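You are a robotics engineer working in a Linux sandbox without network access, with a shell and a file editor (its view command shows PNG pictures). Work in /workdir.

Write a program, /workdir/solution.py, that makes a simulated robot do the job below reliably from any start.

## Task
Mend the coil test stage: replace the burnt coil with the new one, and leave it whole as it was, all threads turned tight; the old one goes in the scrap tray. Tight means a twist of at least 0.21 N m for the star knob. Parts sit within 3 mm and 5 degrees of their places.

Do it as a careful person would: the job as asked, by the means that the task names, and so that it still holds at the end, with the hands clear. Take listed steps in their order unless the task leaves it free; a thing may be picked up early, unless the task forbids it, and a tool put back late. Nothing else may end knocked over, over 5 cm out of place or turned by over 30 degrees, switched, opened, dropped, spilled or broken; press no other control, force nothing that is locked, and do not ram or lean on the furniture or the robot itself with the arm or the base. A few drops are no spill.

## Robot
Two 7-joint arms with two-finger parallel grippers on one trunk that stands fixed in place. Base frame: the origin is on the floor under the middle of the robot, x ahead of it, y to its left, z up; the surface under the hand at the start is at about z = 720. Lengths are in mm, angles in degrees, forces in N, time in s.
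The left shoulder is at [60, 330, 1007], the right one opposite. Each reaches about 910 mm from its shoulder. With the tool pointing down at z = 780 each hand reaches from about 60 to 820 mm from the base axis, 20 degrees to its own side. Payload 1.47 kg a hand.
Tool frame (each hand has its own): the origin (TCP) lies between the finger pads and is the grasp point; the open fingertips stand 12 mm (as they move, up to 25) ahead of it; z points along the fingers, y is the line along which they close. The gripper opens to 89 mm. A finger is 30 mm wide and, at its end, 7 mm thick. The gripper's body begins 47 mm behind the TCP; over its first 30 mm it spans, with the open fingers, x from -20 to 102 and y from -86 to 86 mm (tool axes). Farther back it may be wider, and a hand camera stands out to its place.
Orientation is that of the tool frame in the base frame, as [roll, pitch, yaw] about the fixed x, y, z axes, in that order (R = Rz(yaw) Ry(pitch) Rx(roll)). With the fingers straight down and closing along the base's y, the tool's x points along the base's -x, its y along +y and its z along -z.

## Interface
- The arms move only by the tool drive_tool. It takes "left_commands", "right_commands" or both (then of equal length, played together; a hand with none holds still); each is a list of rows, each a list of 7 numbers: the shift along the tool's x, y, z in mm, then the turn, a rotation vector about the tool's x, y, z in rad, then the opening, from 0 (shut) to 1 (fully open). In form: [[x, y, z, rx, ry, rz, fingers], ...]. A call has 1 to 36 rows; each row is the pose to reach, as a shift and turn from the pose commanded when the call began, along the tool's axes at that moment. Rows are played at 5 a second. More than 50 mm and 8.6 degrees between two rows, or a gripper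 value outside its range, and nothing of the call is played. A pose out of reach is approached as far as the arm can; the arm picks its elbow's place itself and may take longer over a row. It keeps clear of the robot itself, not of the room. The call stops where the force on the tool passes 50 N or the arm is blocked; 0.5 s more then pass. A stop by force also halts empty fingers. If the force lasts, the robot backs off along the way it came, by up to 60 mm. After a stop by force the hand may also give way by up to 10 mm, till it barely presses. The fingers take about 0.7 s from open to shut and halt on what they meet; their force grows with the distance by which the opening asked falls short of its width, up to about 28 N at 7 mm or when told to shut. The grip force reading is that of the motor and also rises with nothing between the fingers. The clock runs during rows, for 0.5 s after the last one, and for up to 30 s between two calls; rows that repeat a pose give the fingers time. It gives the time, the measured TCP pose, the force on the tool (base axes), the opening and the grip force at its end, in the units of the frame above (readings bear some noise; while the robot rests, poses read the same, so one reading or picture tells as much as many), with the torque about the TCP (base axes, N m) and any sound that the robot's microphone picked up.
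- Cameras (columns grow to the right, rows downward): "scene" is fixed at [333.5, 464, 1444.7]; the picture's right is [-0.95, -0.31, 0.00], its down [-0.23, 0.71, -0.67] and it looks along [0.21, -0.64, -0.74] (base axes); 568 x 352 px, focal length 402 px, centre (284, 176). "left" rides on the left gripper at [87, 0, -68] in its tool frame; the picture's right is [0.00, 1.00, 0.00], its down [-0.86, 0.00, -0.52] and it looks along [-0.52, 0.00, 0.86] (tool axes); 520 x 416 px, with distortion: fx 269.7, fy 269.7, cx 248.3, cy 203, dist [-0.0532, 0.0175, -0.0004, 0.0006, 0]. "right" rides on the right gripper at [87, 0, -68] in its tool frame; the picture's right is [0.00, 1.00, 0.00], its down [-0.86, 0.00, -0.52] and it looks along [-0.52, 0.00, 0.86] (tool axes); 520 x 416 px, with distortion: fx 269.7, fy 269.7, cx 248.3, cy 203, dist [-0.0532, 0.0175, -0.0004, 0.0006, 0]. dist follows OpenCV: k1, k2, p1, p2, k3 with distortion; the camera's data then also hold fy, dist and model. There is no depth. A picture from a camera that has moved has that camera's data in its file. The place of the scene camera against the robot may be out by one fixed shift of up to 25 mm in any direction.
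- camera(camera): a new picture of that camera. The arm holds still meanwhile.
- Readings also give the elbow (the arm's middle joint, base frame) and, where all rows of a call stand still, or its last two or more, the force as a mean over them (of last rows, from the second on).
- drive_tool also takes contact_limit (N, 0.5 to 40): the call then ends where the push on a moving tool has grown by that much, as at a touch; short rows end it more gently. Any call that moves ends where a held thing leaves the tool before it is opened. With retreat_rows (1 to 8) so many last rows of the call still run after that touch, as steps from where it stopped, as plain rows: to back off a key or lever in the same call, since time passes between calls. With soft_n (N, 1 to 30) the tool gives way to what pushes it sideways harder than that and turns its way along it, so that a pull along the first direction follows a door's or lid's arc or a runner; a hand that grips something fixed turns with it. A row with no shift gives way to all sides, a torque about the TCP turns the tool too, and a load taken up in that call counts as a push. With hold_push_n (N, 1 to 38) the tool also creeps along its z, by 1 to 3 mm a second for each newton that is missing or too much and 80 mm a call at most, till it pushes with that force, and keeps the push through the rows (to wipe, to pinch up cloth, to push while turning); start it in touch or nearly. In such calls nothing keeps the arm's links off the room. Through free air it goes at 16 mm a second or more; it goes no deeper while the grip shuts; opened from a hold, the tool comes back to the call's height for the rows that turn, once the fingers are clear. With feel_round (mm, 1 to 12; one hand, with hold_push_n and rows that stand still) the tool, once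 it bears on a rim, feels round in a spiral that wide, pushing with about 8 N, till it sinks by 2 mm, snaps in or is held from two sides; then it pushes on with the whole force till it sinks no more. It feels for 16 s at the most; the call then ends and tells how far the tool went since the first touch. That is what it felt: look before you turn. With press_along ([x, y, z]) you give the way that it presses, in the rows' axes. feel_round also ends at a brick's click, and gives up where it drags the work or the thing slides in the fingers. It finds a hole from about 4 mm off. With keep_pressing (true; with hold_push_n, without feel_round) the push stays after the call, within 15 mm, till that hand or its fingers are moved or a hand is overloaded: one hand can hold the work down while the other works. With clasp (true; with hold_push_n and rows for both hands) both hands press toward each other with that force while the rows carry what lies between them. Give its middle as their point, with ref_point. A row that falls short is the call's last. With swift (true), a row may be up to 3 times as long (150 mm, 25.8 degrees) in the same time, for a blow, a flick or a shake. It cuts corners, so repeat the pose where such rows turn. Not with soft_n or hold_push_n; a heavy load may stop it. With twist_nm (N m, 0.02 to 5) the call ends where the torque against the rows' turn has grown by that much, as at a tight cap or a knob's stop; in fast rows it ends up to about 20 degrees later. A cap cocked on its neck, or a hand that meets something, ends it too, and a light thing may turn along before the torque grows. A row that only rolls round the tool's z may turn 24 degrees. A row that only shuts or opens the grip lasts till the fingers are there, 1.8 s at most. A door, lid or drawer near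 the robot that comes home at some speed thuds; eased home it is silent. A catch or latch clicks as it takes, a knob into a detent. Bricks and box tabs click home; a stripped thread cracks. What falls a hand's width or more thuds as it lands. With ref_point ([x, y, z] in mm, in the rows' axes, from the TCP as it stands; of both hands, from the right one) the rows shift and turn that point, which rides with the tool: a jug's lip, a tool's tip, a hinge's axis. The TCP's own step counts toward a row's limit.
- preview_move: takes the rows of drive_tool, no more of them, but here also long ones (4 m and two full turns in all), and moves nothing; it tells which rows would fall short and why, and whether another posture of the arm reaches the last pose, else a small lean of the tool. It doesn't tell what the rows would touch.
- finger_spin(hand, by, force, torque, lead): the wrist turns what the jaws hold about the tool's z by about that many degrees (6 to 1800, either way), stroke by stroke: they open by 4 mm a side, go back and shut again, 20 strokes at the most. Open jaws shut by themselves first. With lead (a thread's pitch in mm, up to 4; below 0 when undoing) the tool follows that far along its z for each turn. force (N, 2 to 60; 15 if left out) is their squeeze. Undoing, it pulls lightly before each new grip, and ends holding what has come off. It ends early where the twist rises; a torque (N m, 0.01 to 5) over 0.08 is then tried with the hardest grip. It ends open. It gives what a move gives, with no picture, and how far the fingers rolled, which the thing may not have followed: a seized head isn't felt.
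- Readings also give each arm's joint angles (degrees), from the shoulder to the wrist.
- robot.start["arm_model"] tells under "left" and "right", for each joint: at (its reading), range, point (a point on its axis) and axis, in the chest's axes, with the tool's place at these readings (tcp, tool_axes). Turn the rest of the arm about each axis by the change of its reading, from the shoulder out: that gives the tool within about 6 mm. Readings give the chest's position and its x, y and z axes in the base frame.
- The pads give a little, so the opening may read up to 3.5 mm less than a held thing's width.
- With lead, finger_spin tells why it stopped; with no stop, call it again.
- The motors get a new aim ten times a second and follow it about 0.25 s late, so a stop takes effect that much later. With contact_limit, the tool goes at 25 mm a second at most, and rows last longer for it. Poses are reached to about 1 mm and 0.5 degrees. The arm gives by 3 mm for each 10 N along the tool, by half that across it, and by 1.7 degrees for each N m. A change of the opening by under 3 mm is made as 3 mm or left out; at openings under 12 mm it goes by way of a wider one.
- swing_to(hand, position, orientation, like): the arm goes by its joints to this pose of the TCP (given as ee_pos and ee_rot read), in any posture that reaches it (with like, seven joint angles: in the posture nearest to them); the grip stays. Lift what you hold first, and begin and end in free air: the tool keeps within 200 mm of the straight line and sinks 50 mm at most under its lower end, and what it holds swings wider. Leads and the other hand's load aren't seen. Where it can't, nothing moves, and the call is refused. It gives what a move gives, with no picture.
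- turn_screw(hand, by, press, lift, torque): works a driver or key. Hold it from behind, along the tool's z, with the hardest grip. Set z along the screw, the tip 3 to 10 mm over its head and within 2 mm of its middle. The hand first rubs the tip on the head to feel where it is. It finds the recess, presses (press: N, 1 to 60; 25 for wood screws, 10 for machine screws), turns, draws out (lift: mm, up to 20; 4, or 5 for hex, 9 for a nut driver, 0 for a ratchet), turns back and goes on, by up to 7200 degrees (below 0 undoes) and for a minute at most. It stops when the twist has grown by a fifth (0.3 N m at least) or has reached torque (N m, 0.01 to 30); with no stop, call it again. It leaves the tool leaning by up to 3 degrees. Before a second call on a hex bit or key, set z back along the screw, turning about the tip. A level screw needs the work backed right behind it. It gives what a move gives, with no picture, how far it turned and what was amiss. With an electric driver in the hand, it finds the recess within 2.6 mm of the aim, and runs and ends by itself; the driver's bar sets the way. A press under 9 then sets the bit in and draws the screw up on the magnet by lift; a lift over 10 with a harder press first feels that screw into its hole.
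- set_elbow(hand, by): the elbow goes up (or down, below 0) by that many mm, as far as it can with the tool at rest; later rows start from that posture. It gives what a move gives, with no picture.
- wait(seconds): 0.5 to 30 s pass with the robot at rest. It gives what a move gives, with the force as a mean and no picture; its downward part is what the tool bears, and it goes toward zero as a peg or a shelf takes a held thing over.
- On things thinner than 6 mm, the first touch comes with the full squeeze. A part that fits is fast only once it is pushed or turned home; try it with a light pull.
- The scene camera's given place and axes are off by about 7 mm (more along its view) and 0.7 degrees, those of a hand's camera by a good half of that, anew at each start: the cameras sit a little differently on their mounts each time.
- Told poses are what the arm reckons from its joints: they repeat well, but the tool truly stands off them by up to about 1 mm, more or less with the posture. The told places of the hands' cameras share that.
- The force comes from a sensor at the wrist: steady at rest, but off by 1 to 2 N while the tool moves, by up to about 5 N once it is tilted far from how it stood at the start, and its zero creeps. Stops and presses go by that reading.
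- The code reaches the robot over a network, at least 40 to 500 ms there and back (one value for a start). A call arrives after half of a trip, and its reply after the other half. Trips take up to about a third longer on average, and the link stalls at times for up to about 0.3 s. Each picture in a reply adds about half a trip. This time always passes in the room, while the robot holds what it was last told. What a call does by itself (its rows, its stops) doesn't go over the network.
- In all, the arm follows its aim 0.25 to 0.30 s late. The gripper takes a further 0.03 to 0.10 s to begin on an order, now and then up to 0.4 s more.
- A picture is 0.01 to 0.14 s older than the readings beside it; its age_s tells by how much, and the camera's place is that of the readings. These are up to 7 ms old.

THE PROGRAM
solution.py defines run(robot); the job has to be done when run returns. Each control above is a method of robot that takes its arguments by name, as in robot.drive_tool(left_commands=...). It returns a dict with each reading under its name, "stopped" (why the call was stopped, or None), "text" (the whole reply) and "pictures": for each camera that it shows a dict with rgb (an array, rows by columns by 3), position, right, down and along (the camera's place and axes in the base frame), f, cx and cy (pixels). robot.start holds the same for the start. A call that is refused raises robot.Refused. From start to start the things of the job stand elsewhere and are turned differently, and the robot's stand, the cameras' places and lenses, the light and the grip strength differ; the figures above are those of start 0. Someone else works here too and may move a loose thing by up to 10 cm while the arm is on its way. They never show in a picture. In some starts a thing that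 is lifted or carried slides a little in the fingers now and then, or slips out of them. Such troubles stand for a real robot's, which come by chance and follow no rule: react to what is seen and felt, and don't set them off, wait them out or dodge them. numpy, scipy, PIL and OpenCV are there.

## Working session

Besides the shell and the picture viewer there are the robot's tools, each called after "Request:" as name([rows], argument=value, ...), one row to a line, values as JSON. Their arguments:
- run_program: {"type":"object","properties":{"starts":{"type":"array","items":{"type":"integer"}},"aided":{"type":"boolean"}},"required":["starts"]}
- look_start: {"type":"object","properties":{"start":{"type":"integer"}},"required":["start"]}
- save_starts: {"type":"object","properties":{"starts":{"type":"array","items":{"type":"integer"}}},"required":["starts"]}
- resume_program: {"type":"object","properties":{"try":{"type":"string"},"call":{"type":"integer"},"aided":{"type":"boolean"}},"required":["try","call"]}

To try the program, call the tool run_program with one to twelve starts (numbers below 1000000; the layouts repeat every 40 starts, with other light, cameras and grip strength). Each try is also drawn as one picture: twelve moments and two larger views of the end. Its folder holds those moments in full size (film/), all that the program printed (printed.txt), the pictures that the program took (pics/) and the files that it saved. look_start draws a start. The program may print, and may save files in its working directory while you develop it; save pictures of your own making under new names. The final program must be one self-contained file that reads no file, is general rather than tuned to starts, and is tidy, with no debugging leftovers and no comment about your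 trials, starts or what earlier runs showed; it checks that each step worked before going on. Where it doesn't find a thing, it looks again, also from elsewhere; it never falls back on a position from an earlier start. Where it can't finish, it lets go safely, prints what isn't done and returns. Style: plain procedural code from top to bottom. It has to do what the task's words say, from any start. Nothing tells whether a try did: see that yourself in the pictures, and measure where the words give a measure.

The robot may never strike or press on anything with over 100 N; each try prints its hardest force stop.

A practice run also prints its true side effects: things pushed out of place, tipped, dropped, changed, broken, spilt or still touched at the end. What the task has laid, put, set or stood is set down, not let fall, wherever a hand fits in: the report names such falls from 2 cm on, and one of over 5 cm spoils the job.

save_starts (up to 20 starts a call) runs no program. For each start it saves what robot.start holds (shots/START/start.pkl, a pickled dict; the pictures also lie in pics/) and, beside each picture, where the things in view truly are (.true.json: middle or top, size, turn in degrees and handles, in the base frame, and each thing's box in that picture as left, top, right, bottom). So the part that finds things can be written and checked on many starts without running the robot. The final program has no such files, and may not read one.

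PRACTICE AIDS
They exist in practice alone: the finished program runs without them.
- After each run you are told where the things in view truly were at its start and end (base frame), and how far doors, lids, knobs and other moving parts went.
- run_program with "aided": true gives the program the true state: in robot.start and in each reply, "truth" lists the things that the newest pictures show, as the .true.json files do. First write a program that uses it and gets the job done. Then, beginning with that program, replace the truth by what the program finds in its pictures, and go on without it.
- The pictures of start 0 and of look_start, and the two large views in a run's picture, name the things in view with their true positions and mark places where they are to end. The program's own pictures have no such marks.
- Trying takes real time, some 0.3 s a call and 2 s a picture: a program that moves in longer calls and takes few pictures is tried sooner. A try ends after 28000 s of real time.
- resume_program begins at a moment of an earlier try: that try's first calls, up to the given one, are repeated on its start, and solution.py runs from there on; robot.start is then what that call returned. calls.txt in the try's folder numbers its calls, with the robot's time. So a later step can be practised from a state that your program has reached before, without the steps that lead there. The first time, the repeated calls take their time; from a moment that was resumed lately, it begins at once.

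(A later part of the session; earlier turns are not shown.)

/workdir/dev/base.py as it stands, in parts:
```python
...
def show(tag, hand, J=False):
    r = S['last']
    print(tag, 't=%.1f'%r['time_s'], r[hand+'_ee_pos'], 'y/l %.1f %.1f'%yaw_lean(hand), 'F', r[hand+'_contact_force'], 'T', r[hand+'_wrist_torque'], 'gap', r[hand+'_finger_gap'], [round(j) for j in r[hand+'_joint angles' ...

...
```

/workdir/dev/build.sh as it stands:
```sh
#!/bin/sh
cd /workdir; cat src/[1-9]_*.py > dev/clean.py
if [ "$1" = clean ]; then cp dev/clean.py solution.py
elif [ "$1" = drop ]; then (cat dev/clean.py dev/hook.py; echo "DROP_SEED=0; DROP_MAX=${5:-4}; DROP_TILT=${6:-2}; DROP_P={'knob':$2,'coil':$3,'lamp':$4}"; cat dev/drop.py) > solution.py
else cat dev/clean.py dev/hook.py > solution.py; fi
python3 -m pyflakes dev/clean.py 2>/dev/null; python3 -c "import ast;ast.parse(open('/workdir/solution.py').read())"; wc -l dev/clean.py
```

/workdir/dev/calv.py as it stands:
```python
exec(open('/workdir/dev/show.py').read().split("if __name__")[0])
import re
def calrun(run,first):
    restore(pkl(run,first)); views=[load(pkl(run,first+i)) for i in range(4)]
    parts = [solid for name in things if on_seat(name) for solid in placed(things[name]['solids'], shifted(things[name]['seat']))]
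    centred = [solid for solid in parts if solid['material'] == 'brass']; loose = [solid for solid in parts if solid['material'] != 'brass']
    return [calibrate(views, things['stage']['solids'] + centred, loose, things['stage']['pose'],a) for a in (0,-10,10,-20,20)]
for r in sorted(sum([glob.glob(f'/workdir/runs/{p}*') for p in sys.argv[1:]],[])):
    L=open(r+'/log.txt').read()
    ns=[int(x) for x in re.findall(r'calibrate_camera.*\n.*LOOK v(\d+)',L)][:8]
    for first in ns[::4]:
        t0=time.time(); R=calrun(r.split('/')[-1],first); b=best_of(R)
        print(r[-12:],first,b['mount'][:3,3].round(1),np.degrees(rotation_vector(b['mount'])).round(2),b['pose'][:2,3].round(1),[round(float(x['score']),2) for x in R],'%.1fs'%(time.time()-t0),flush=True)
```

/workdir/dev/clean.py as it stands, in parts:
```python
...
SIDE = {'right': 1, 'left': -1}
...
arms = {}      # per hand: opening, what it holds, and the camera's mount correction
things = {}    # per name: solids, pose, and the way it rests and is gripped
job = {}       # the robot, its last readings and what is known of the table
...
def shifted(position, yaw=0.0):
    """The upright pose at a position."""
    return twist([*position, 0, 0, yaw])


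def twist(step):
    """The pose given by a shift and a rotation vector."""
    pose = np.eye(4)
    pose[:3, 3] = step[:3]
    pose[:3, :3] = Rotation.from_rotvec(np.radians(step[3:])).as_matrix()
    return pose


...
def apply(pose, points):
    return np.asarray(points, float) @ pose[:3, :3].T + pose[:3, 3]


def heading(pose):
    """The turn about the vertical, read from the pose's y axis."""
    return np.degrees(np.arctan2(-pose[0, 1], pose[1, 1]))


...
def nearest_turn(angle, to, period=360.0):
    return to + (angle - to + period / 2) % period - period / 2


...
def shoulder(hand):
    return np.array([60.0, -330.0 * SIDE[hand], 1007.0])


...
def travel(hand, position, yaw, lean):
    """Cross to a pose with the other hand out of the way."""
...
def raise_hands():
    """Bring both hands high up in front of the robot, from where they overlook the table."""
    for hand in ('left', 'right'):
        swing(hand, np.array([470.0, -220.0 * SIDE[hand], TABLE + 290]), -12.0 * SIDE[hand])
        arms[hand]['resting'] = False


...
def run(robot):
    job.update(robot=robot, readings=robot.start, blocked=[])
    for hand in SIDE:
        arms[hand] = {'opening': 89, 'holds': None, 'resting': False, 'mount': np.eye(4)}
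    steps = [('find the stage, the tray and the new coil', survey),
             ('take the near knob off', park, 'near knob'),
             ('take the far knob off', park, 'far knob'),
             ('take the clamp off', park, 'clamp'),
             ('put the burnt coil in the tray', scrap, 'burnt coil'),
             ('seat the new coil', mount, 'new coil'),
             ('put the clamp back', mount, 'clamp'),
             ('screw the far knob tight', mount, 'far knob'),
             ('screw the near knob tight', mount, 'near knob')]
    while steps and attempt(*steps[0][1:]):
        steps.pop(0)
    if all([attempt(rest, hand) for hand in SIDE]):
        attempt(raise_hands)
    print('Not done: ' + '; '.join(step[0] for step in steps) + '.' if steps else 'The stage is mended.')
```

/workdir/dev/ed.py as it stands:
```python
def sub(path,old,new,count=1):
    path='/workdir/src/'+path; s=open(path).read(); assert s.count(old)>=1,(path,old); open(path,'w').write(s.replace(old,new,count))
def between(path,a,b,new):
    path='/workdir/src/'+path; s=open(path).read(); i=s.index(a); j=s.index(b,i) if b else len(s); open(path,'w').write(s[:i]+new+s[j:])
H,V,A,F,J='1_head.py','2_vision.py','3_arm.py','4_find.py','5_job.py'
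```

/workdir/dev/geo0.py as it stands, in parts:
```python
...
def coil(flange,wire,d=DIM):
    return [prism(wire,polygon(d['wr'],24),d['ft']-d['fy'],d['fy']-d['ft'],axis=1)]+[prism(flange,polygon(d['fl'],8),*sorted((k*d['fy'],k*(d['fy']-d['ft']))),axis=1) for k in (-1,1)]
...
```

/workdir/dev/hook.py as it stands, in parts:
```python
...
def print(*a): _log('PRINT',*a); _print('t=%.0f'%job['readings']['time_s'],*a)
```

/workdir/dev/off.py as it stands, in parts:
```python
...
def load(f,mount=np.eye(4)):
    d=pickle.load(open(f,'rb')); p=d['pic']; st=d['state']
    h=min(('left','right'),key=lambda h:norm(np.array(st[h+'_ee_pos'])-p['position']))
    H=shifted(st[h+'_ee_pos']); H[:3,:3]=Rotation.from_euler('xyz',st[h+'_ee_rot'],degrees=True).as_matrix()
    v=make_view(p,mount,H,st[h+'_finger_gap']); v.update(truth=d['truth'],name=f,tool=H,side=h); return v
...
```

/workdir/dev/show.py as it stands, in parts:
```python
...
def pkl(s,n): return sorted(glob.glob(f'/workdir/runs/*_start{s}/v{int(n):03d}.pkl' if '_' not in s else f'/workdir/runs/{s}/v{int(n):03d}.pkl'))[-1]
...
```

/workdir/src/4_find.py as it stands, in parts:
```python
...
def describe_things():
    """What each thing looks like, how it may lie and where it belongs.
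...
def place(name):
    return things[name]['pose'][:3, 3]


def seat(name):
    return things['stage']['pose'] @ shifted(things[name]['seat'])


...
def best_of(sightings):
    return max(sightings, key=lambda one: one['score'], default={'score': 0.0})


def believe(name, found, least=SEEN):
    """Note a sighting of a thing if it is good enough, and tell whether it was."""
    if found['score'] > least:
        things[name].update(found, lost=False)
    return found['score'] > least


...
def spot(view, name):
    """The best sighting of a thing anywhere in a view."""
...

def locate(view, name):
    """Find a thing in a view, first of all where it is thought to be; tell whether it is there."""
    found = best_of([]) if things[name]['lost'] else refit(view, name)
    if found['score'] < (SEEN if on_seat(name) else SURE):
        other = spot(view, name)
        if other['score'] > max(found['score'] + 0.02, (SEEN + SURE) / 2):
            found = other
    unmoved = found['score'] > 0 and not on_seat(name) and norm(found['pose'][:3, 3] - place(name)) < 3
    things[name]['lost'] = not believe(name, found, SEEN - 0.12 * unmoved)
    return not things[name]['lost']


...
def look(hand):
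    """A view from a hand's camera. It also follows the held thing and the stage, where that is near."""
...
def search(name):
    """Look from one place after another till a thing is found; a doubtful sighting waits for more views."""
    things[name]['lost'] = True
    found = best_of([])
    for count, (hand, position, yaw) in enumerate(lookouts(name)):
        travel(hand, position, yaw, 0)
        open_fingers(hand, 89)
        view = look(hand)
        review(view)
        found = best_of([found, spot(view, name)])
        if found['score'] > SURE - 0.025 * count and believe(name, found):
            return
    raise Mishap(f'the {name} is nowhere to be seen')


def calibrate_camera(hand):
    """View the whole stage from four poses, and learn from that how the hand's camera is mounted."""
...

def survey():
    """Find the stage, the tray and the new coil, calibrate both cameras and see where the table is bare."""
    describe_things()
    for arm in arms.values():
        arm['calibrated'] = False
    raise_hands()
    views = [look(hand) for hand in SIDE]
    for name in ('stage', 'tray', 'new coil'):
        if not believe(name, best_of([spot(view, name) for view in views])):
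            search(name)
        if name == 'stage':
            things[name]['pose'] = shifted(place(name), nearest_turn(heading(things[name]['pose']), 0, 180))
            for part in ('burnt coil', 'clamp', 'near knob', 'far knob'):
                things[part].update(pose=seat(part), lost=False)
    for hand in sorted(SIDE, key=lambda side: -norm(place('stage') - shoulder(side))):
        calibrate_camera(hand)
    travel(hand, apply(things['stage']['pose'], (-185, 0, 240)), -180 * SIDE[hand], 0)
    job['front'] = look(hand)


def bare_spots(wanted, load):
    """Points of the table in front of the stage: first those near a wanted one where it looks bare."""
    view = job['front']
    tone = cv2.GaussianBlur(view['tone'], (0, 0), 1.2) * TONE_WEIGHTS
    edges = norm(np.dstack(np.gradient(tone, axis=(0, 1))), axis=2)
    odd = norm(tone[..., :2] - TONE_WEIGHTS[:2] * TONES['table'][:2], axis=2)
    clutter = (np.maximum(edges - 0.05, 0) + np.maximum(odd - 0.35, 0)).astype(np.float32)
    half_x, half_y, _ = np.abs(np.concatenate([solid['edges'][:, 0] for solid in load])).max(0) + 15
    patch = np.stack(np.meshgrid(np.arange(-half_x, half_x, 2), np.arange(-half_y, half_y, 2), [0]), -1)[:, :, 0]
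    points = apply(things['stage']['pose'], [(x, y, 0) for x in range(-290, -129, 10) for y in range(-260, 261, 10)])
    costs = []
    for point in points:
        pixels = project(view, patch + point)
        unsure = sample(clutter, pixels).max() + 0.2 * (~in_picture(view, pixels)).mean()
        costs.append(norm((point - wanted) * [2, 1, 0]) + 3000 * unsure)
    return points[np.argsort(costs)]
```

```bash
cd /workdir; export OMP_NUM_THREADS=1 OPENBLAS_NUM_THREADS=1; sed -n 8,24p runs/025_start292/log.txt | cut -c1-150; sed -i "s|ns=\[int.*|ns=[int(x) for x in re.findall(r'LOOK v(\\\\d+)',L.split('/hover_over')[0].split('hover_over/')[0].split('PLAN')[0])][-9:-1] if 'start300' not in r else list(range(3,11))|" dev/calv.py; python3 dev/calv.py 025 > /tmp/c1.txt & python3 dev/calv.py 024 > /tmp/c2.txt; wait; cat /tmp/c1.txt /tmp/c2.txt
```

```text
   3.2 survey/raise_hands/swing r [469.7, -219.8, 1009.8] y-11.9 l0.1 g88.9 F [-0.2, -0.1, 0.0] Tz 0.0 J [33, -10, -17, 120, -3, 69, -150] 
   4.4 LOOK v001 right stage None
   5.8 LOOK v002 left stage None
   5.8   SEE v002 spot stage 0.77 ([614.5, 46.7, 720.0], 179.6, 'tilt', 0.0) TRUE [] 1.4s
   5.8   SEE v002 spot stage 0.73 ([611.7, 51.2, 720.0], -0.2, 'tilt', 0.0) TRUE [] 2.4s
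   5.8   SEE v002 spot tray 0.00  TRUE [([616.0, 307.0, 735.0], -103.0, 0)] 0.0s
   5.8   SEE v002 spot tray 0.91 ([609.0, 302.5, 720.0], 76.4, 'tilt', 0.0) TRUE [([616.0, 307.0, 735.0], -103.0, 0)] 0.4s
   5.8   SEE v002 spot new coil 0.79 ([568.7, -165.8, 745.0], 117.7, 'tilt', 0.0) TRUE [([568.0, -164.0, 745.0], 28.0, 0)] 1.3s
   5.8   SEE v002 spot new coil 0.52 ([566.3, 77.7, 820.0], -82.5, 'tilt', 35.0) TRUE [([568.0, -164.0, 745.0], 28.0, 0)] 5.6s
  22.5 cross_to/fly/move l [420.3, 400.8, 999.8] y180.0 l0.1 g88.9 F [-0.1, -0.3, 0.0] Tz 0.0 J [-7, -21, -3, 132, -1, 68, -9] 
  25.8 cross_to/fly/move r [615.6, 45.8, 880.9] y-60.6 l-11.8 g88.9 F [-0.1, 0.0, 0.1] Tz 0.02 J [37, 45, -11, 65, 21, 70, -97] 
  27.1 LOOK v003 right stage ([614.5, 46.7], -0.38)
  32.0 cross_to/fly/move r [614.3, 46.4, 899.0] y-180.3 l-11.6 g88.9 F [0.0, -0.2, 0.2] Tz -0.01 J [64, 42, -40, 80, 23, 56, 23] 
  33.2 LOOK v004 right stage ([614.5, 46.7], -0.38)
  34.6 travel/cross_to/move r [614.0, 47.5, 865.7] y-179.8 l0.1 g88.9 F [0.1, -0.2, -0.4] Tz 0.0 J [53, 51, -34, 64, 27, 71, 21] 
  35.8 LOOK v005 right stage ([614.5, 46.7], -0.38)
  38.2 cross_to/fly/move r [614.5, 46.0, 879.8] y-231.2 l-12.2 g88.9 F [0.3, -0.2, -0.7] Tz -0.02 J [65, 55, -49, 65, 27, 71, 74] 
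025_start284 3 [-1.9  1.2  1.3] [-0.63  0.46  0.18] [616.   99.9] [0.91, 0.91, 0.91, 0.53, 0.91] 2.0s
025_start284 7 [-0.7 -2.9  2. ] [-0.34  0.35  0.22] [615.5 101. ] [0.91, 0.91, 0.9, 0.29, 0.91] 1.9s
025_start292 3 [-0.7  0.9 -8.8] [0.16 0.2  0.09] [614.6  51.4] [0.9, 0.9, 0.9, 0.9, 0.2] 1.9s
025_start292 7 [-1.4  1.6 -9.4] [-0.04  0.1  -0.04] [615.   50.2] [0.9, 0.9, 0.9, 0.9, 0.21] 2.1s
025_start293 3 [2.8 2.6 0.6] [-0.22  0.46  0.03] [665.6 -49.6] [0.89, 0.89, 0.89, 0.44, 0.89] 2.0s
025_start293 7 [-0.7  2.4  6. ] [-0.16 -0.07 -0.23] [664.8 -49.4] [0.9, 0.9, 0.9, 0.53, 0.9] 1.9s
025_start294 3 [-0.7 -2.  -8.6] [-0.1  -0.25 -0.33] [663.8  49.9] [0.91, 0.91, 0.91, 0.91, 0.18] 1.9s
025_start294 7 [-1.8  2.   8.1] [0.11 0.25 0.11] [664.8  50.5] [0.91, 0.91, 0.91, 0.24, 0.91] 1.9s
025_start295 3 [-0.3  0.  -3. ] [ 0.42  0.07 -0.33] [664.4 -50.1] [0.9, 0.9, 0.91, 0.9, 0.33] 1.6s
025_start295 7 [ 2.4 -1.1 -1.6] [-0.71  0.03  0.11] [664.4 -51.7] [0.91, 0.91, 0.91, 0.91, 0.19] 1.6s
025_start296 3 [ 1.9 -2.3  2.5] [-0.22  0.37  0.07] [615.5 -49.7] [0.91, 0.91, 0.91, 0.27, 0.91] 1.6s
025_start296 7 [ 2.   1.4 -2. ] [-0.32 -0.02 -0.06] [616.4 -49.1] [0.91, 0.91, 0.91, 0.91, 0.91] 1.6s
025_start297 3 [-0.1 -5.1  6.5] [-0.27 -0.23  0.1 ] [665.2 -49.4] [0.89, 0.89, 0.89, 0.28, 0.89] 1.9s
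025_start297 7 [-0.4  0.1 -6.2] [-0.09  0.17  0.01] [664.6 -50. ] [0.89, 0.89, 0.89, 0.89, 0.2] 1.8s
025_start298 3 [ 1.9 -1.6  2.1] [-0.04  0.01 -0.04] [665.5 -49.8] [0.91, 0.91, 0.91, 0.23, 0.91] 1.8s
025_start298 7 [ 0.1  3.5 -1.1] [0.12 0.13 0.05] [664.7 -50.9] [0.91, 0.91, 0.91, 0.91, 0.91] 1.8s
025_start299 3 [0.6 3.1 1.5] [ 0.01 -0.12  0.04] [614.3 100.3] [0.9, 0.9, 0.9, 0.9, 0.9] 1.8s
025_start299 7 [-0.1 -1.  -0.5] [-0.25 -0.12  0.3 ] [615.2 100.3] [0.91, 0.91, 0.91, 0.63, 0.91] 1.8s
025_start300 3 [0.4 0.2 4.5] [-0.32  0.3  -0.17] [6.154e+02 3.000e-01] [0.88, 0.88, 0.88, 0.29, 0.88] 1.8s
025_start300 7 [-6.1  0.8 16.6] [-0.33  0.1   0.01] [ 6.16e+02 -3.00e-01] [0.9, 0.27, 0.9, 0.21, 0.9] 1.9s
025_start301 3 [-3.8 -1.6  4.6] [-0.33  0.2  -0.03] [6.149e+02 2.000e-01] [0.93, 0.93, 0.93, 0.42, 0.92] 1.8s
025_start301 7 [ 1.2  1.1 -0.5] [-0.49  0.23 -0.02] [614.9  -0.7] [0.93, 0.93, 0.93, 0.93, 0.92] 1.9s
025_start302 3 [ 1.6 -0.8  3.4] [ 0.15 -0.17 -0.15] [6.149e+02 3.000e-01] [0.91, 0.91, 0.91, 0.91, 0.91] 1.8s
025_start302 7 [ 3.2  1.6 -5.8] [-0.12 -0.18 -0.36] [615.6   1.3] [0.92, 0.92, 0.92, 0.92, 0.92] 1.6s
024_start280 3 [-2.  -0.3 -6.3] [-0.37  0.02  0.34] [615.  -99.7] [0.92, 0.92, 0.92, 0.92, 0.19] 2.0s
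024_start280 7 [ 5.8 -1.  -1.7] [ 0.01  0.17 -0.04] [614.7 -98.2] [0.91, 0.91, 0.91, 0.91, 0.91] 2.0s
024_start281 3 [ 2.   2.2 -7.6] [-0.15  0.06  0.1 ] [6.153e+02 4.000e-01] [0.89, 0.89, 0.89, 0.89, 0.19] 2.1s
024_start281 7 [-1.4 -1.4 -3.3] [-0.03 -0.05 -0.3 ] [615.4  -1.1] [0.89, 0.89, 0.89, 0.89, 0.16] 2.0s
024_start282 3 [ 0.6  1.4 -2.3] [-0.06 -0.18  0.03] [663.8 100.1] [0.91, 0.91, 0.91, 0.91, 0.91] 1.9s
024_start282 7 [ 1.5 -1.1  2.3] [-0.06  0.08 -0.02] [663.4  99.5] [0.91, 0.91, 0.91, 0.26, 0.91] 1.8s
024_start283 3 [ 0.1 -0.5 -2. ] [ 0.3  -0.19 -0.36] [614.1 -49.9] [0.89, 0.89, 0.89, 0.89, 0.89] 2.0s
024_start283 7 [ 0.6 -3.4  0.3] [-0.17 -0.   -0.17] [614.3 -49.3] [0.89, 0.89, 0.89, 0.9, 0.89] 1.8s
024_start284 3 [-1.7  1.2  1.3] [-0.64  0.41  0.17] [616.   99.9] [0.92, 0.92, 0.92, 0.44, 0.29] 1.6s
024_start284 7 [-0.5 -2.4  2. ] [-0.29  0.3   0.38] [615.4 100.8] [0.9, 0.9, 0.9, 0.27, 0.9] 1.6s
024_start285 3 [-2.  -0.5  5.2] [ 0.24  0.43 -0.04] [665.6 100.2] [0.93, 0.93, 0.93, 0.27, 0.93] 1.6s
024_start285 7 [0.3 0.3 2. ] [-0.25 -0.03 -0.09] [664.3 100.5] [0.91, 0.91, 0.91, 0.91, 0.91] 1.6s
024_start286 3 [-2.4  2.3 12. ] [-0.39 -0.15  0.02] [614.9   1.5] [0.92, 0.54, 0.92, 0.26, 0.92] 1.9s
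024_start286 7 [-1.8 -5.7  1.1] [-0.33 -0.15 -0.33] [6.148e+02 3.000e-01] [0.91, 0.91, 0.91, 0.91, 0.91] 1.9s
024_start287 3 [ 4.4  2.8 -3.4] [ 0.   -0.06  0.05] [665.1 -49.4] [0.9, 0.9, 0.9, 0.9, 0.22] 1.8s
024_start287 7 [ 0.3 -0.1  3.6] [ 0.14 -0.04 -0.2 ] [665.3 -48.9] [0.9, 0.9, 0.9, 0.58, 0.9] 1.8s
024_start288 3 [-0.8  0.7  1. ] [-0.08  0.01  0.26] [614.9 -99.5] [0.92, 0.92, 0.92, 0.47, 0.91] 1.8s
024_start288 7 [-2.4 -5.6 -3.5] [-0.06 -0.07  0.02] [615.4 -99.4] [0.91, 0.91, 0.91, 0.91, 0.88] 1.8s
024_start289 3 [-3.2 -4.4 -2.2] [-0.03  0.17 -0.08] [615.4 -49.9] [0.91, 0.91, 0.91, 0.91, 0.91] 1.9s
024_start289 7 [-1.3  0.3 -4.9] [0.05 0.1  0.08] [615.1 -48.9] [0.9, 0.9, 0.9, 0.9, 0.22] 1.8s
024_start290 3 [ -0.3   0.9 -13.5] [ 0.1   0.05 -0.02] [ 663.8 -100. ] [0.92, 0.92, 0.28, 0.92, 0.25] 1.7s
024_start290 7 [ 2.1  1.8 -0.2] [-0.38 -0.05  0.05] [ 665.4 -100.5] [0.92, 0.92, 0.92, 0.92, 0.92] 1.9s
024_start291 3 [ 2.6  0.6 -1.9] [-0.44  0.13  0.06] [665.  -49.9] [0.9, 0.9, 0.9, 0.33, 0.9] 1.7s
024_start291 7 [-1.4  1.7  1.4] [-0.43 -0.2   0.01] [664.7 -50.8] [0.91, 0.91, 0.91, 0.25, 0.91] 1.6s
```

```bash
cd /workdir; export OMP_NUM_THREADS=1 OPENBLAS_NUM_THREADS=1; cat > dev/unc.py <<'EOF'
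exec(open('/workdir/dev/show.py').read().split("if __name__")[0])
for r in sys.argv[1:]:
    last=sorted(glob.glob(f'/workdir/runs/{r}/v*.pkl'))[14]; d=pickle.load(open(last,'rb')); ts=d['things']['stage'][0][:3,3]
    for n in (1,2):
        out=[]
        for a in (-20,-12,0,12,20):
            describe_things(); v=load(pkl(r,n)); v=load(pkl(r,n),d['arms'][v['side']]['mount']@twist([0,0,a,0,0,0]))
            s=spot(v,'stage'); out.append('%.2f/%d'%(s['score'],norm(s['pose'][:3,3]-ts)) if s['score'] else '-')
        print(r,n,out,flush=True)
EOF
python3 dev/unc.py 025_start292 025_start293 025_start294 025_start299 > /tmp/c1.txt & python3 dev/unc.py 024_start280 024_start285 024_start290 025_start301 > /tmp/c2.txt; wait; cat /tmp/c1.txt /tmp/c2.txt
```

```text
025_start292 1 ['0.78/9', '0.79/6', '0.80/1', '0.73/4', '0.63/7']
025_start292 2 ['0.75/4', '0.81/2', '0.89/1', '0.71/1', '0.65/2']
025_start293 1 ['0.75/8', '0.77/2', '0.87/1', '0.67/3', '0.57/3']
025_start293 2 ['0.69/12', '0.71/9', '0.76/2', '0.74/4', '0.65/6']
025_start294 1 ['0.74/9', '0.78/5', '0.80/0', '0.83/4', '0.79/7']
025_start294 2 ['0.72/4', '0.81/1', '0.88/0', '0.80/2', '0.74/4']
025_start299 1 ['0.75/11', '0.77/7', '0.79/0', '0.79/6', '0.55/17']
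025_start299 2 ['0.66/3', '0.70/9', '0.88/0', '0.66/0', '0.53/3']
024_start280 1 ['0.63/1', '0.73/1', '0.88/1', '0.74/0', '0.65/1']
024_start280 2 ['0.31/134', '0.32/132', '0.32/139', '0.28/168', '0.26/172']
024_start285 1 ['0.72/14', '0.76/8', '0.74/2', '0.67/7', '0.63/10']
024_start285 2 ['0.68/6', '0.20/211', '0.20/206', '0.20/190', '0.20/188']
024_start290 1 ['0.67/16', '0.74/4', '0.87/0', '0.56/0', '0.49/1']
024_start290 2 ['0.76/12', '0.77/6', '0.74/1', '0.30/148', '0.27/175']
025_start301 1 ['0.71/7', '0.83/5', '0.91/1', '0.88/2', '0.82/4']
025_start301 2 ['0.78/7', '0.83/4', '0.90/1', '0.87/3', '0.72/4']
```

```bash
cd /workdir; export OMP_NUM_THREADS=1 OPENBLAS_NUM_THREADS=1; cat > /tmp/e.py <<'EOF'
exec(open('/workdir/dev/ed.py').read())
sub(F,'''def locate(view, name):''','''def spot_from(hand, view, name):
    """Spot a thing with a hand's camera; till that is calibrated it may sit well ahead of or behind its place."""
    camera = view['told'] @ arms[hand]['mount']
    return best_of([spot(dict(view, camera=camera @ shifted((0, 0, ahead))), name)
                    for ahead in ((0,) if arms[hand]['calibrated'] else (0, -12, 12))])


def locate(view, name):''')
sub(F,"found = best_of([found, spot(view, name)])","found = best_of([found, spot_from(hand, view, name)])")
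between(F,"def survey():","def bare_spots",'''def find(name, views):
    """Find a thing in the hands' first views, or else search for it."""
    if not believe(name, best_of([spot_from(hand, view, name) for hand, view in views.items()])):
        search(name)


def survey():
    """Find the stage, calibrate both cameras on it, see where the table is bare, and find tray and new coil."""
    describe_things()
    for arm in arms.values():
        arm.update(mount=np.eye(4), calibrated=False)
    raise_hands()
    views = {hand: look(hand) for hand in SIDE}
    find('stage', views)
    things['stage']['pose'] = shifted(place('stage'), nearest_turn(heading(things['stage']['pose']), 0, 180))
    for part in ('burnt coil', 'clamp', 'near knob', 'far knob'):
        things[part].update(pose=seat(part), lost=False)
    for hand in sorted(SIDE, key=lambda side: -norm(place('stage') - shoulder(side))):
        calibrate_camera(hand)
    travel(hand, apply(things['stage']['pose'], (-185, 0, 240)), -180 * SIDE[hand], 0)
    job['front'] = look(hand)
    find('tray', views)
    find('new coil', views)


''')
sub(J,"'resting': False, 'mount': np.eye(4)}","'resting': False}")
EOF
python3 /tmp/e.py; sh dev/build.sh; grep -h -E "spot (new coil|tray)" runs/025_*/log.txt | awk '$1<20' | cut -c1-140 | awk '{print $5,$6,$7}' | sort | uniq -c | head -70 | tr '\n' ';'
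```

```text
1432 dev/clean.py
      4 new coil 0.00;      1 new coil 0.35;      1 new coil 0.38;      1 new coil 0.40;      1 new coil 0.41;      1 new coil 0.50;      1 new coil 0.52;      2 new coil 0.79;      3 new coil 0.84;      1 new coil 0.86;      1 new coil 0.87;      1 new coil 0.88;      1 new coil 0.91;      1 new coil 0.92;      2 new coil 0.94;      2 new coil 0.95;     10 tray 0.00 TRUE;      1 tray 0.30 ([629.4,;      1 tray 0.32 ([541.9,;      1 tray 0.87 ([545.1,;      1 tray 0.87 ([605.1,;      1 tray 0.89 ([623.6,;      1 tray 0.91 ([554.1,;      1 tray 0.91 ([561.8,;      1 tray 0.91 ([609.0,;      1 tray 0.94 ([548.0,;      1 tray 0.95 ([498.0,;      1 tray 0.96 ([578.3,;      1 tray 0.96 ([598.8,;      1 tray 0.97 ([509.2,;      1 tray 0.98 ([667.6,;
```

Request:
run_program(starts=[300,303,304,305,306,307,308,309,310,311,312,313], aided=true)

```text
start 300: the program ran to its end; ended at 819 s after 478 calls; force stops 0; side effects: none; picture: runs/026_start300/film.png
truly, at the start (base frame, mm): new coil middle [608.0, -228.0, 745.0], turned 75.0 degrees; coil clamp middle [615.0, 0.0, 799.0], turned -90.0 degrees; star knob middle [562.0, 0.0, 803.0], turned -90.0 degrees; star knob middle [668.0, 0.0, 803.0], turned -90.0 degrees; burnt coil middle [615.0, 0.0, 761.0], turned -90.0 degrees; scrap top [549.0, 239.0, 724.0], turned -61.0 degrees; scrap tray middle [549.0, 239.0, 735.0], turned -61.0 degrees; terminal block middle [545.0, -415.0, 741.0], turned -90.0 degrees; blue relay middle [615.0, -415.0, 744.0], turned -90.0 degrees; blue relay middle [545.0, -475.0, 744.0], turned 0.0 degrees; left parts holder middle [580.0, -445.0, 728.0], turned -90.0 degrees
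truly, at the end (base frame, mm): new coil middle [615.0, 0.0, 761.0], turned 90.0 degrees; coil clamp middle [615.0, 1.0, 799.0], turned -90.0 degrees; star knob middle [562.0, 0.0, 803.0], turned 28.0 degrees; star knob middle [668.0, 0.0, 803.0], turned -19.0 degrees; burnt coil middle [549.0, 240.0, 749.0], turned -90.0 degrees; scrap top [549.0, 239.0, 724.0], turned -61.0 degrees; scrap tray middle [549.0, 239.0, 735.0], turned -61.0 degrees; terminal block middle [545.0, -415.0, 741.0], turned -90.0 degrees; blue relay middle [615.0, -415.0, 744.0], turned -90.0 degrees; blue relay middle [545.0, -475.0, 744.0], turned 0.0 degrees; left parts holder middle [580.0, -445.0, 728.0], turned -90.0 degrees; yellow fuse middle [615.0, -475.0, 741.0], turned 0.0 degrees
t=657 The far knob is tight at 0.35 N m.
t=807 The near knob is tight at 0.37 N m.
t=819 The stage is mended.

start 303: the program ran to its end; ended at 840 s after 471 calls; force stops 0; side effects: none; picture: runs/026_start303/film.png
truly, at the start (base frame, mm): new coil middle [656.0, -351.0, 745.0], turned -58.0 degrees; coil clamp middle [615.0, -100.0, 799.0], turned -90.0 degrees; star knob middle [562.0, -100.0, 803.0], turned -90.0 degrees; star knob middle [668.0, -100.0, 803.0], turned -90.0 degrees; burnt coil middle [615.0, -100.0, 761.0], turned -90.0 degrees; scrap top [475.0, 96.0, 724.0], turned -58.0 degrees; terminal block middle [545.0, -515.0, 741.0], turned -90.0 degrees; scrap tray middle [475.0, 96.0, 735.0], turned -58.0 degrees; blue relay middle [615.0, -515.0, 744.0], turned -90.0 degrees; blue relay middle [545.0, -575.0, 744.0], turned 0.0 degrees; left parts holder middle [580.0, -545.0, 728.0], turned -90.0 degrees; yellow fuse middle [615.0, -575.0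, 741.0], turned 0.0 degrees
truly, at the end (base frame, mm): new coil middle [615.0, -100.0, 761.0], turned -90.0 degrees; coil clamp middle [616.0, -99.0, 799.0], turned -90.0 degrees; star knob middle [562.0, -100.0, 803.0], turned -13.0 degrees; star knob middle [668.0, -100.0, 803.0], turned -23.0 degrees; burnt coil middle [475.0, 98.0, 749.0], turned -90.0 degrees; scrap top [475.0, 96.0, 724.0], turned -58.0 degrees; scrap tray middle [475.0, 96.0, 735.0], turned -58.0 degrees; terminal block middle [545.0, -515.0, 741.0], turned -90.0 degrees; blue relay middle [615.0, -515.0, 744.0], turned -90.0 degrees; rotor sensor middle [705.0, 445.0, 737.0], turned -90.0 degrees; sensor holder middle [705.0, 445.0, 726.0], turned -90.0 degrees; left parts holder middle [580.0, -545.0, 728.0], turned -90.0 degrees; blue relay middle [545.0, -575.0, 744.0], turned 0.0 degrees
t=684 The far knob is tight at 0.42 N m.
t=827 The near knob is tight at 0.34 N m.
t=840 The stage is mended.

start 304: the program ran to its end; ended at 840 s after 510 calls; force stops 0; side effects: none; picture: runs/026_start304/film.png
truly, at the start (base frame, mm): new coil middle [655.0, -216.0, 745.0], turned 179.0 degrees; coil clamp middle [615.0, 0.0, 799.0], turned -90.0 degrees; star knob middle [562.0, 0.0, 803.0], turned -90.0 degrees; star knob middle [668.0, 0.0, 803.0], turned -90.0 degrees; burnt coil middle [615.0, 0.0, 761.0], turned -90.0 degrees; scrap top [604.0, 225.0, 724.0], turned -97.0 degrees; terminal block middle [545.0, -415.0, 741.0], turned -90.0 degrees; blue relay middle [615.0, -415.0, 744.0], turned -90.0 degrees
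truly, at the end (base frame, mm): new coil middle [614.0, 0.0, 761.0], turned 91.0 degrees; coil clamp middle [615.0, 0.0, 799.0], turned -90.0 degrees; star knob middle [562.0, 0.0, 803.0], turned -6.0 degrees; star knob middle [668.0, 0.0, 803.0], turned 4.0 degrees; burnt coil middle [602.0, 224.0, 749.0], turned -90.0 degrees; scrap top [604.0, 225.0, 724.0], turned -97.0 degrees; scrap tray middle [604.0, 225.0, 735.0], turned -97.0 degrees; terminal block middle [545.0, -415.0, 741.0], turned -90.0 degrees; blue relay middle [615.0, -415.0, 744.0], turned -90.0 degrees; blue relay middle [545.0, -475.0, 744.0], turned 0.0 degrees; left parts holder middle [580.0, -445.0, 728.0], turned -90.0 degrees; yellow fuse middle [615.0, -475.0, 741.0], turned 0.0 degrees; red magnet middle [465.0, 550.0, 730.0], turned -90.0 degrees; leaflet middle [825.0, 57.0, 853.0], turned -91.0 degrees
t=383 Trouble: the burnt coil slipped out of the fingers.
t=696 The far knob is tight at 0.34 N m.
t=828 The near knob is tight at 0.34 N m.
t=840 The stage is mended.

start 305: the program ran to its end; ended at 1022 s after 569 calls; force stops 0; side effects: none; picture: runs/026_start305/film.png
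truly, at the start (base frame, mm): new coil middle [454.0, -100.0, 745.0], turned 60.0 degrees; coil clamp middle [665.0, -50.0, 799.0], turned -90.0 degrees; star knob middle [612.0, -50.0, 803.0], turned -90.0 degrees; star knob middle [718.0, -50.0, 803.0], turned -90.0 degrees; burnt coil middle [665.0, -50.0, 761.0], turned -90.0 degrees; scrap top [594.0, 170.0, 724.0], turned -68.0 degrees; scrap tray middle [594.0, 170.0, 735.0], turned -68.0 degrees
truly, at the end (base frame, mm): new coil middle [665.0, -49.0, 761.0], turned 90.0 degrees; coil clamp middle [665.0, -50.0, 799.0], turned -90.0 degrees; star knob middle [612.0, -50.0, 803.0], turned -10.0 degrees; star knob middle [718.0, -50.0, 803.0], turned -109.0 degrees; burnt coil middle [593.0, 171.0, 749.0], turned -90.0 degrees; scrap top [594.0, 170.0, 724.0], turned -68.0 degrees; scrap tray middle [594.0, 170.0, 735.0], turned -68.0 degrees; terminal block middle [595.0, -465.0, 741.0], turned -90.0 degrees; blue relay middle [665.0, -465.0, 744.0], turned -90.0 degrees; blue relay middle [595.0, -525.0, 744.0], turned 0.0 degrees; left parts holder middle [630.0, -495.0, 728.0], turned -90.0 degrees; thumb nut middle [645.0, 505.0, 727.0], turned -90.0 degrees; yellow fuse middle [665.0, -525.0, 741.0], turned 0.0 degrees
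t=857 The far knob is tight at 0.42 N m.
t=1009 The near knob is tight at 0.34 N m.
t=1022 The stage is mended.

start 306: the program ran to its end; ended at 932 s after 490 calls; force stops 0; side effects: none; picture: runs/026_start306/film.png
truly, at the start (base frame, mm): new coil middle [510.0, -261.0, 745.0], turned 101.0 degrees; coil clamp middle [615.0, 0.0, 799.0], turned -90.0 degrees; star knob middle [562.0, 0.0, 803.0], turned -90.0 degrees; star knob middle [668.0, 0.0, 803.0], turned -90.0 degrees; burnt coil middle [615.0, 0.0, 761.0], turned -90.0 degrees; scrap top [486.0, 226.0, 724.0], turned -64.0 degrees; scrap tray middle [486.0, 226.0, 735.0], turned -64.0 degrees; terminal block middle [545.0, -415.0, 741.0], turned -90.0 degrees; blue relay middle [615.0, -415.0, 744.0], turned -90.0 degrees; blue relay middle [545.0, -475.0, 744.0], turned 0.0 degrees; left parts holder middle [580.0, -445.0, 728.0], turned -90.0 degrees; yellow fuse middle [615.0, -475.0, 741.0], turned 0.0 degrees
truly, at the end (base frame, mm): new coil middle [616.0, 0.0, 761.0], turned 90.0 degrees; coil clamp middle [615.0, 0.0, 799.0], turned -90.0 degrees; star knob middle [562.0, 0.0, 803.0], turned -6.0 degrees; star knob middle [668.0, 0.0, 803.0], turned -11.0 degrees; burnt coil middle [486.0, 226.0, 749.0], turned -90.0 degrees; scrap top [486.0, 226.0, 724.0], turned -64.0 degrees; scrap tray middle [486.0, 226.0, 735.0], turned -64.0 degrees; terminal block middle [545.0, -415.0, 741.0], turned -90.0 degrees; blue relay middle [615.0, -415.0, 744.0], turned -90.0 degrees; blue relay middle [545.0, -475.0, 744.0], turned 0.0 degrees; left parts holder middle [580.0, -445.0, 728.0], turned -90.0 degrees; yellow fuse middle [615.0, -475.0, 741.0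], turned 0.0 degrees
t=755 The far knob is tight at 0.36 N m.
t=919 The near knob is tight at 0.35 N m.
t=932 The stage is mended.

start 307: the program ran to its end; ended at 840 s after 460 calls; force stops 0; side effects: none; picture: runs/026_start307/film.png
truly, at the start (base frame, mm): new coil middle [462.0, -299.0, 745.0], turned -156.0 degrees; coil clamp middle [665.0, -100.0, 799.0], turned -90.0 degrees; star knob middle [612.0, -100.0, 803.0], turned -90.0 degrees; star knob middle [718.0, -100.0, 803.0], turned -90.0 degrees; burnt coil middle [665.0, -100.0, 761.0], turned -90.0 degrees; scrap top [511.0, 75.0, 724.0], turned -56.0 degrees; scrap tray middle [511.0, 75.0, 735.0], turned -56.0 degrees
truly, at the end (base frame, mm): new coil middle [665.0, -100.0, 761.0], turned -90.0 degrees; coil clamp middle [665.0, -99.0, 799.0], turned -90.0 degrees; star knob middle [612.0, -100.0, 803.0], turned 18.0 degrees; star knob middle [718.0, -100.0, 803.0], turned -20.0 degrees; burnt coil middle [511.0, 74.0, 749.0], turned -90.0 degrees; scrap top [511.0, 75.0, 724.0], turned -56.0 degrees; scrap tray middle [511.0, 75.0, 735.0], turned -56.0 degrees; thumb nut middle [645.0, 455.0, 727.0], turned -90.0 degrees; terminal block middle [595.0, -515.0, 741.0], turned -90.0 degrees; blue relay middle [665.0, -515.0, 744.0], turned -90.0 degrees
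t=684 The far knob is tight at 0.34 N m.
t=828 The near knob is tight at 0.37 N m.
t=840 The stage is mended.

start 308: the program ran to its end; ended at 795 s after 466 calls; force stops 0; side effects: none; picture: runs/026_start308/film.png
truly, at the start (base frame, mm): new coil middle [455.0, 7.0, 745.0], turned 32.0 degrees; coil clamp middle [615.0, 50.0, 799.0], turned -90.0 degrees; star knob middle [562.0, 50.0, 803.0], turned -90.0 degrees; star knob middle [668.0, 50.0, 803.0], turned -90.0 degrees; burnt coil middle [615.0, 50.0, 761.0], turned -90.0 degrees; scrap top [489.0, 274.0, 724.0], turned -125.0 degrees; scrap tray middle [489.0, 274.0, 735.0], turned -125.0 degrees; terminal block middle [545.0, -365.0, 741.0], turned -90.0 degrees; blue relay middle [615.0, -365.0, 744.0], turned -90.0 degrees; blue relay middle [545.0, -425.0, 744.0], turned 0.0 degrees; left parts holder middle [580.0, -395.0, 728.0], turned -90.0 degrees
truly, at the end (base frame, mm): new coil middle [616.0, 50.0, 761.0], turned 90.0 degrees; coil clamp middle [616.0, 50.0, 799.0], turned -90.0 degrees; star knob middle [562.0, 50.0, 803.0], turned 73.0 degrees; star knob middle [668.0, 50.0, 803.0], turned 82.0 degrees; burnt coil middle [491.0, 274.0, 749.0], turned -90.0 degrees; scrap top [489.0, 274.0, 724.0], turned -125.0 degrees; scrap tray middle [489.0, 274.0, 735.0], turned -125.0 degrees; terminal block middle [545.0, -365.0, 741.0], turned -90.0 degrees; blue relay middle [615.0, -365.0, 744.0], turned -90.0 degrees; blue relay middle [545.0, -425.0, 744.0], turned 0.0 degrees; left parts holder middle [580.0, -395.0, 728.0], turned -90.0 degrees; yellow fuse middle [615.0, -425.0, 741.0], turned 0.0 degrees; leaflet middle [824.0, 64.0, 853.0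], turned -84.0 degrees
t=634 The far knob is tight at 0.35 N m.
t=782 The near knob is tight at 0.41 N m.
t=795 The stage is mended.

start 309: the program ran to its end; ended at 1001 s after 570 calls; force stops 0; side effects: none; picture: runs/026_start309/film.png
truly, at the start (base frame, mm): new coil middle [436.0, -185.0, 745.0], turned -74.0 degrees; coil clamp middle [665.0, -50.0, 799.0], turned -90.0 degrees; star knob middle [612.0, -50.0, 803.0], turned -90.0 degrees; star knob middle [718.0, -50.0, 803.0], turned -90.0 degrees; burnt coil middle [665.0, -50.0, 761.0], turned -90.0 degrees; scrap top [586.0, 191.0, 724.0], turned -90.0 degrees; terminal block middle [595.0, -465.0, 741.0], turned -90.0 degrees; blue relay middle [665.0, -465.0, 744.0], turned -90.0 degrees; blue relay middle [595.0, -525.0, 744.0], turned 0.0 degrees; left parts holder middle [630.0, -495.0, 728.0], turned -90.0 degrees; yellow fuse middle [665.0, -525.0, 741.0], turned 0.0 degrees; scrap tray middle [586.0, 191.0, 735.0], turned -90.0 degrees
truly, at the end (base frame, mm): new coil middle [665.0, -50.0, 761.0], turned -90.0 degrees; coil clamp middle [666.0, -50.0, 799.0], turned -90.0 degrees; star knob middle [612.0, -50.0, 803.0], turned -12.0 degrees; star knob middle [718.0, -50.0, 803.0], turned -103.0 degrees; burnt coil middle [588.0, 193.0, 749.0], turned -90.0 degrees; scrap top [586.0, 191.0, 724.0], turned -90.0 degrees; scrap tray middle [586.0, 191.0, 735.0], turned -90.0 degrees; terminal block middle [595.0, -465.0, 741.0], turned -90.0 degrees; red magnet middle [515.0, 500.0, 730.0], turned -90.0 degrees; blue relay middle [665.0, -465.0, 744.0], turned -90.0 degrees; blue relay middle [595.0, -525.0, 744.0], turned 0.0 degrees; left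 parts holder middle [630.0, -495.0, 728.0], turned -90.0 degrees; thumb nut middle [645.0, 505.0, 727.0], turned -90.0 degrees; blue magnet middle [530.0, 555.0, 730.0], turned -90.0 degrees; yellow fuse middle [665.0, -525.0, 741.0], turned 0.0 degrees
t=853 The far knob is tight at 0.35 N m.
t=988 The near knob is tight at 0.35 N m.
t=1001 The stage is mended.

start 310: the program ran to its end; ended at 877 s after 449 calls; force stops 0; side effects: none; picture: runs/026_start310/film.png
truly, at the start (base frame, mm): new coil middle [658.0, -224.0, 745.0], turned 135.0 degrees; coil clamp middle [615.0, -50.0, 799.0], turned -90.0 degrees; star knob middle [562.0, -50.0, 803.0], turned -90.0 degrees; star knob middle [668.0, -50.0, 803.0], turned -90.0 degrees; burnt coil middle [615.0, -50.0, 761.0], turned -90.0 degrees; scrap top [632.0, 212.0, 724.0], turned -91.0 degrees; scrap tray middle [632.0, 212.0, 735.0], turned -91.0 degrees; terminal block middle [545.0, -465.0, 741.0], turned -90.0 degrees
truly, at the end (base frame, mm): new coil middle [616.0, -50.0, 761.0], turned 90.0 degrees; coil clamp middle [615.0, -49.0, 799.0], turned -90.0 degrees; star knob middle [562.0, -50.0, 803.0], turned 26.0 degrees; star knob middle [668.0, -50.0, 803.0], turned -12.0 degrees; burnt coil middle [631.0, 211.0, 749.0], turned -90.0 degrees; scrap top [632.0, 212.0, 724.0], turned -91.0 degrees; scrap tray middle [632.0, 212.0, 735.0], turned -91.0 degrees; terminal block middle [545.0, -465.0, 741.0], turned -90.0 degrees; blue relay middle [615.0, -465.0, 744.0], turned -90.0 degrees; red magnet middle [465.0, 500.0, 730.0], turned -90.0 degrees; blue relay middle [545.0, -525.0, 744.0], turned 0.0 degrees; left parts holder middle [580.0, -495.0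, 728.0], turned -90.0 degrees; yellow fuse middle [615.0, -525.0, 741.0], turned 0.0 degrees; leaflet middle [838.0, -113.0, 853.0], turned -92.0 degrees
t=703 The far knob is tight at 0.36 N m.
t=863 The near knob is tight at 0.34 N m.
t=877 The stage is mended.

start 311: the program ran to its end; ended at 774 s after 459 calls; force stops 0; side effects: none; picture: runs/026_start311/film.png
truly, at the start (base frame, mm): new coil middle [795.0, -238.0, 745.0], turned -60.0 degrees; coil clamp middle [665.0, 100.0, 799.0], turned -90.0 degrees; star knob middle [612.0, 100.0, 803.0], turned -90.0 degrees; star knob middle [718.0, 100.0, 803.0], turned -90.0 degrees; burnt coil middle [665.0, 100.0, 761.0], turned -90.0 degrees; scrap top [661.0, 341.0, 724.0], turned -106.0 degrees; scrap tray middle [661.0, 341.0, 735.0], turned -106.0 degrees; terminal block middle [595.0, -315.0, 741.0], turned -90.0 degrees
truly, at the end (base frame, mm): new coil middle [665.0, 100.0, 761.0], turned -90.0 degrees; coil clamp middle [665.0, 100.0, 799.0], turned -90.0 degrees; star knob middle [612.0, 100.0, 803.0], turned 81.0 degrees; star knob middle [718.0, 100.0, 803.0], turned 83.0 degrees; terminal block middle [595.0, -315.0, 741.0], turned -90.0 degrees; blue relay middle [595.0, -375.0, 744.0], turned 0.0 degrees; blue relay middle [665.0, -315.0, 744.0], turned -90.0 degrees; left parts holder middle [630.0, -345.0, 728.0], turned -90.0 degrees
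t=616 The far knob is tight at 0.35 N m.
t=762 The near knob is tight at 0.34 N m.
t=774 The stage is mended.

start 312: the program ran to its end; ended at 983 s after 573 calls; force stops 0; side effects: none; picture: runs/026_start312/film.png
truly, at the start (base frame, mm): new coil middle [484.0, -83.0, 745.0], turned 151.0 degrees; coil clamp middle [615.0, 50.0, 799.0], turned -90.0 degrees; star knob middle [562.0, 50.0, 803.0], turned -90.0 degrees; star knob middle [668.0, 50.0, 803.0], turned -90.0 degrees; burnt coil middle [615.0, 50.0, 761.0], turned -90.0 degrees; scrap top [505.0, 292.0, 724.0], turned -73.0 degrees; scrap tray middle [505.0, 292.0, 735.0], turned -73.0 degrees; terminal block middle [545.0, -365.0, 741.0], turned -90.0 degrees; red magnet middle [465.0, 600.0, 730.0], turned -90.0 degrees; blue relay middle [615.0, -365.0, 744.0], turned -90.0 degrees
truly, at the end (base frame, mm): new coil middle [615.0, 50.0, 761.0], turned -90.0 degrees; coil clamp middle [616.0, 49.0, 799.0], turned -90.0 degrees; star knob middle [562.0, 50.0, 803.0], turned -34.0 degrees; star knob middle [668.0, 50.0, 803.0], turned 80.0 degrees; burnt coil middle [505.0, 292.0, 749.0], turned -90.0 degrees; scrap top [505.0, 292.0, 724.0], turned -73.0 degrees; scrap tray middle [505.0, 292.0, 735.0], turned -73.0 degrees; terminal block middle [545.0, -365.0, 741.0], turned -90.0 degrees; blue relay middle [615.0, -365.0, 744.0], turned -90.0 degrees; blue relay middle [545.0, -425.0, 744.0], turned 0.0 degrees; left parts holder middle [580.0, -395.0, 728.0], turned -90.0 degrees; yellow fuse middle [615.0, -425.0, 741.0], turned 0.0 degrees; leaflet middle [817.0, 110.0, 853.0], turned -90.0 degrees
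t=437 Trouble: the new coil slipped out of the fingers.
t=466 Trouble: the new coil slipped out of the fingers.
t=752 The far knob is tight at 0.33 N m.
t=775 Trouble: the near knob slipped out of the fingers.
t=972 The near knob is tight at 0.39 N m.
t=983 The stage is mended.

start 313: the program ran to its end; ended at 1235 s after 675 calls; force stops 0; side effects: none; picture: runs/026_start313/film.png
truly, at the start (base frame, mm): new coil middle [678.0, -228.0, 745.0], turned 14.0 degrees; coil clamp middle [665.0, 0.0, 799.0], turned -90.0 degrees; star knob middle [612.0, 0.0, 803.0], turned -90.0 degrees; star knob middle [718.0, 0.0, 803.0], turned -90.0 degrees; burnt coil middle [665.0, 0.0, 761.0], turned -90.0 degrees; scrap top [583.0, 268.0, 724.0], turned -85.0 degrees; scrap tray middle [583.0, 268.0, 735.0], turned -85.0 degrees
truly, at the end (base frame, mm): new coil middle [665.0, 1.0, 761.0], turned 90.0 degrees; coil clamp middle [665.0, 0.0, 799.0], turned -90.0 degrees; star knob middle [612.0, 0.0, 803.0], turned -9.0 degrees; star knob middle [718.0, 0.0, 803.0], turned -154.0 degrees; burnt coil middle [584.0, 269.0, 749.0], turned -91.0 degrees; scrap top [583.0, 268.0, 724.0], turned -85.0 degrees; scrap tray middle [583.0, 268.0, 735.0], turned -85.0 degrees; terminal block middle [595.0, -415.0, 741.0], turned -90.0 degrees; blue relay middle [665.0, -415.0, 744.0], turned -90.0 degrees; blue relay middle [595.0, -475.0, 744.0], turned 0.0 degrees; left parts holder middle [630.0, -445.0, 728.0], turned -90.0 degrees; yellow fuse middle [665.0, -475.0, 741.0], turned 0.0 degrees
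t=1066 The far knob is tight at 0.36 N m.
t=1222 The near knob is tight at 0.34 N m.
t=1234 The stage is mended.
```

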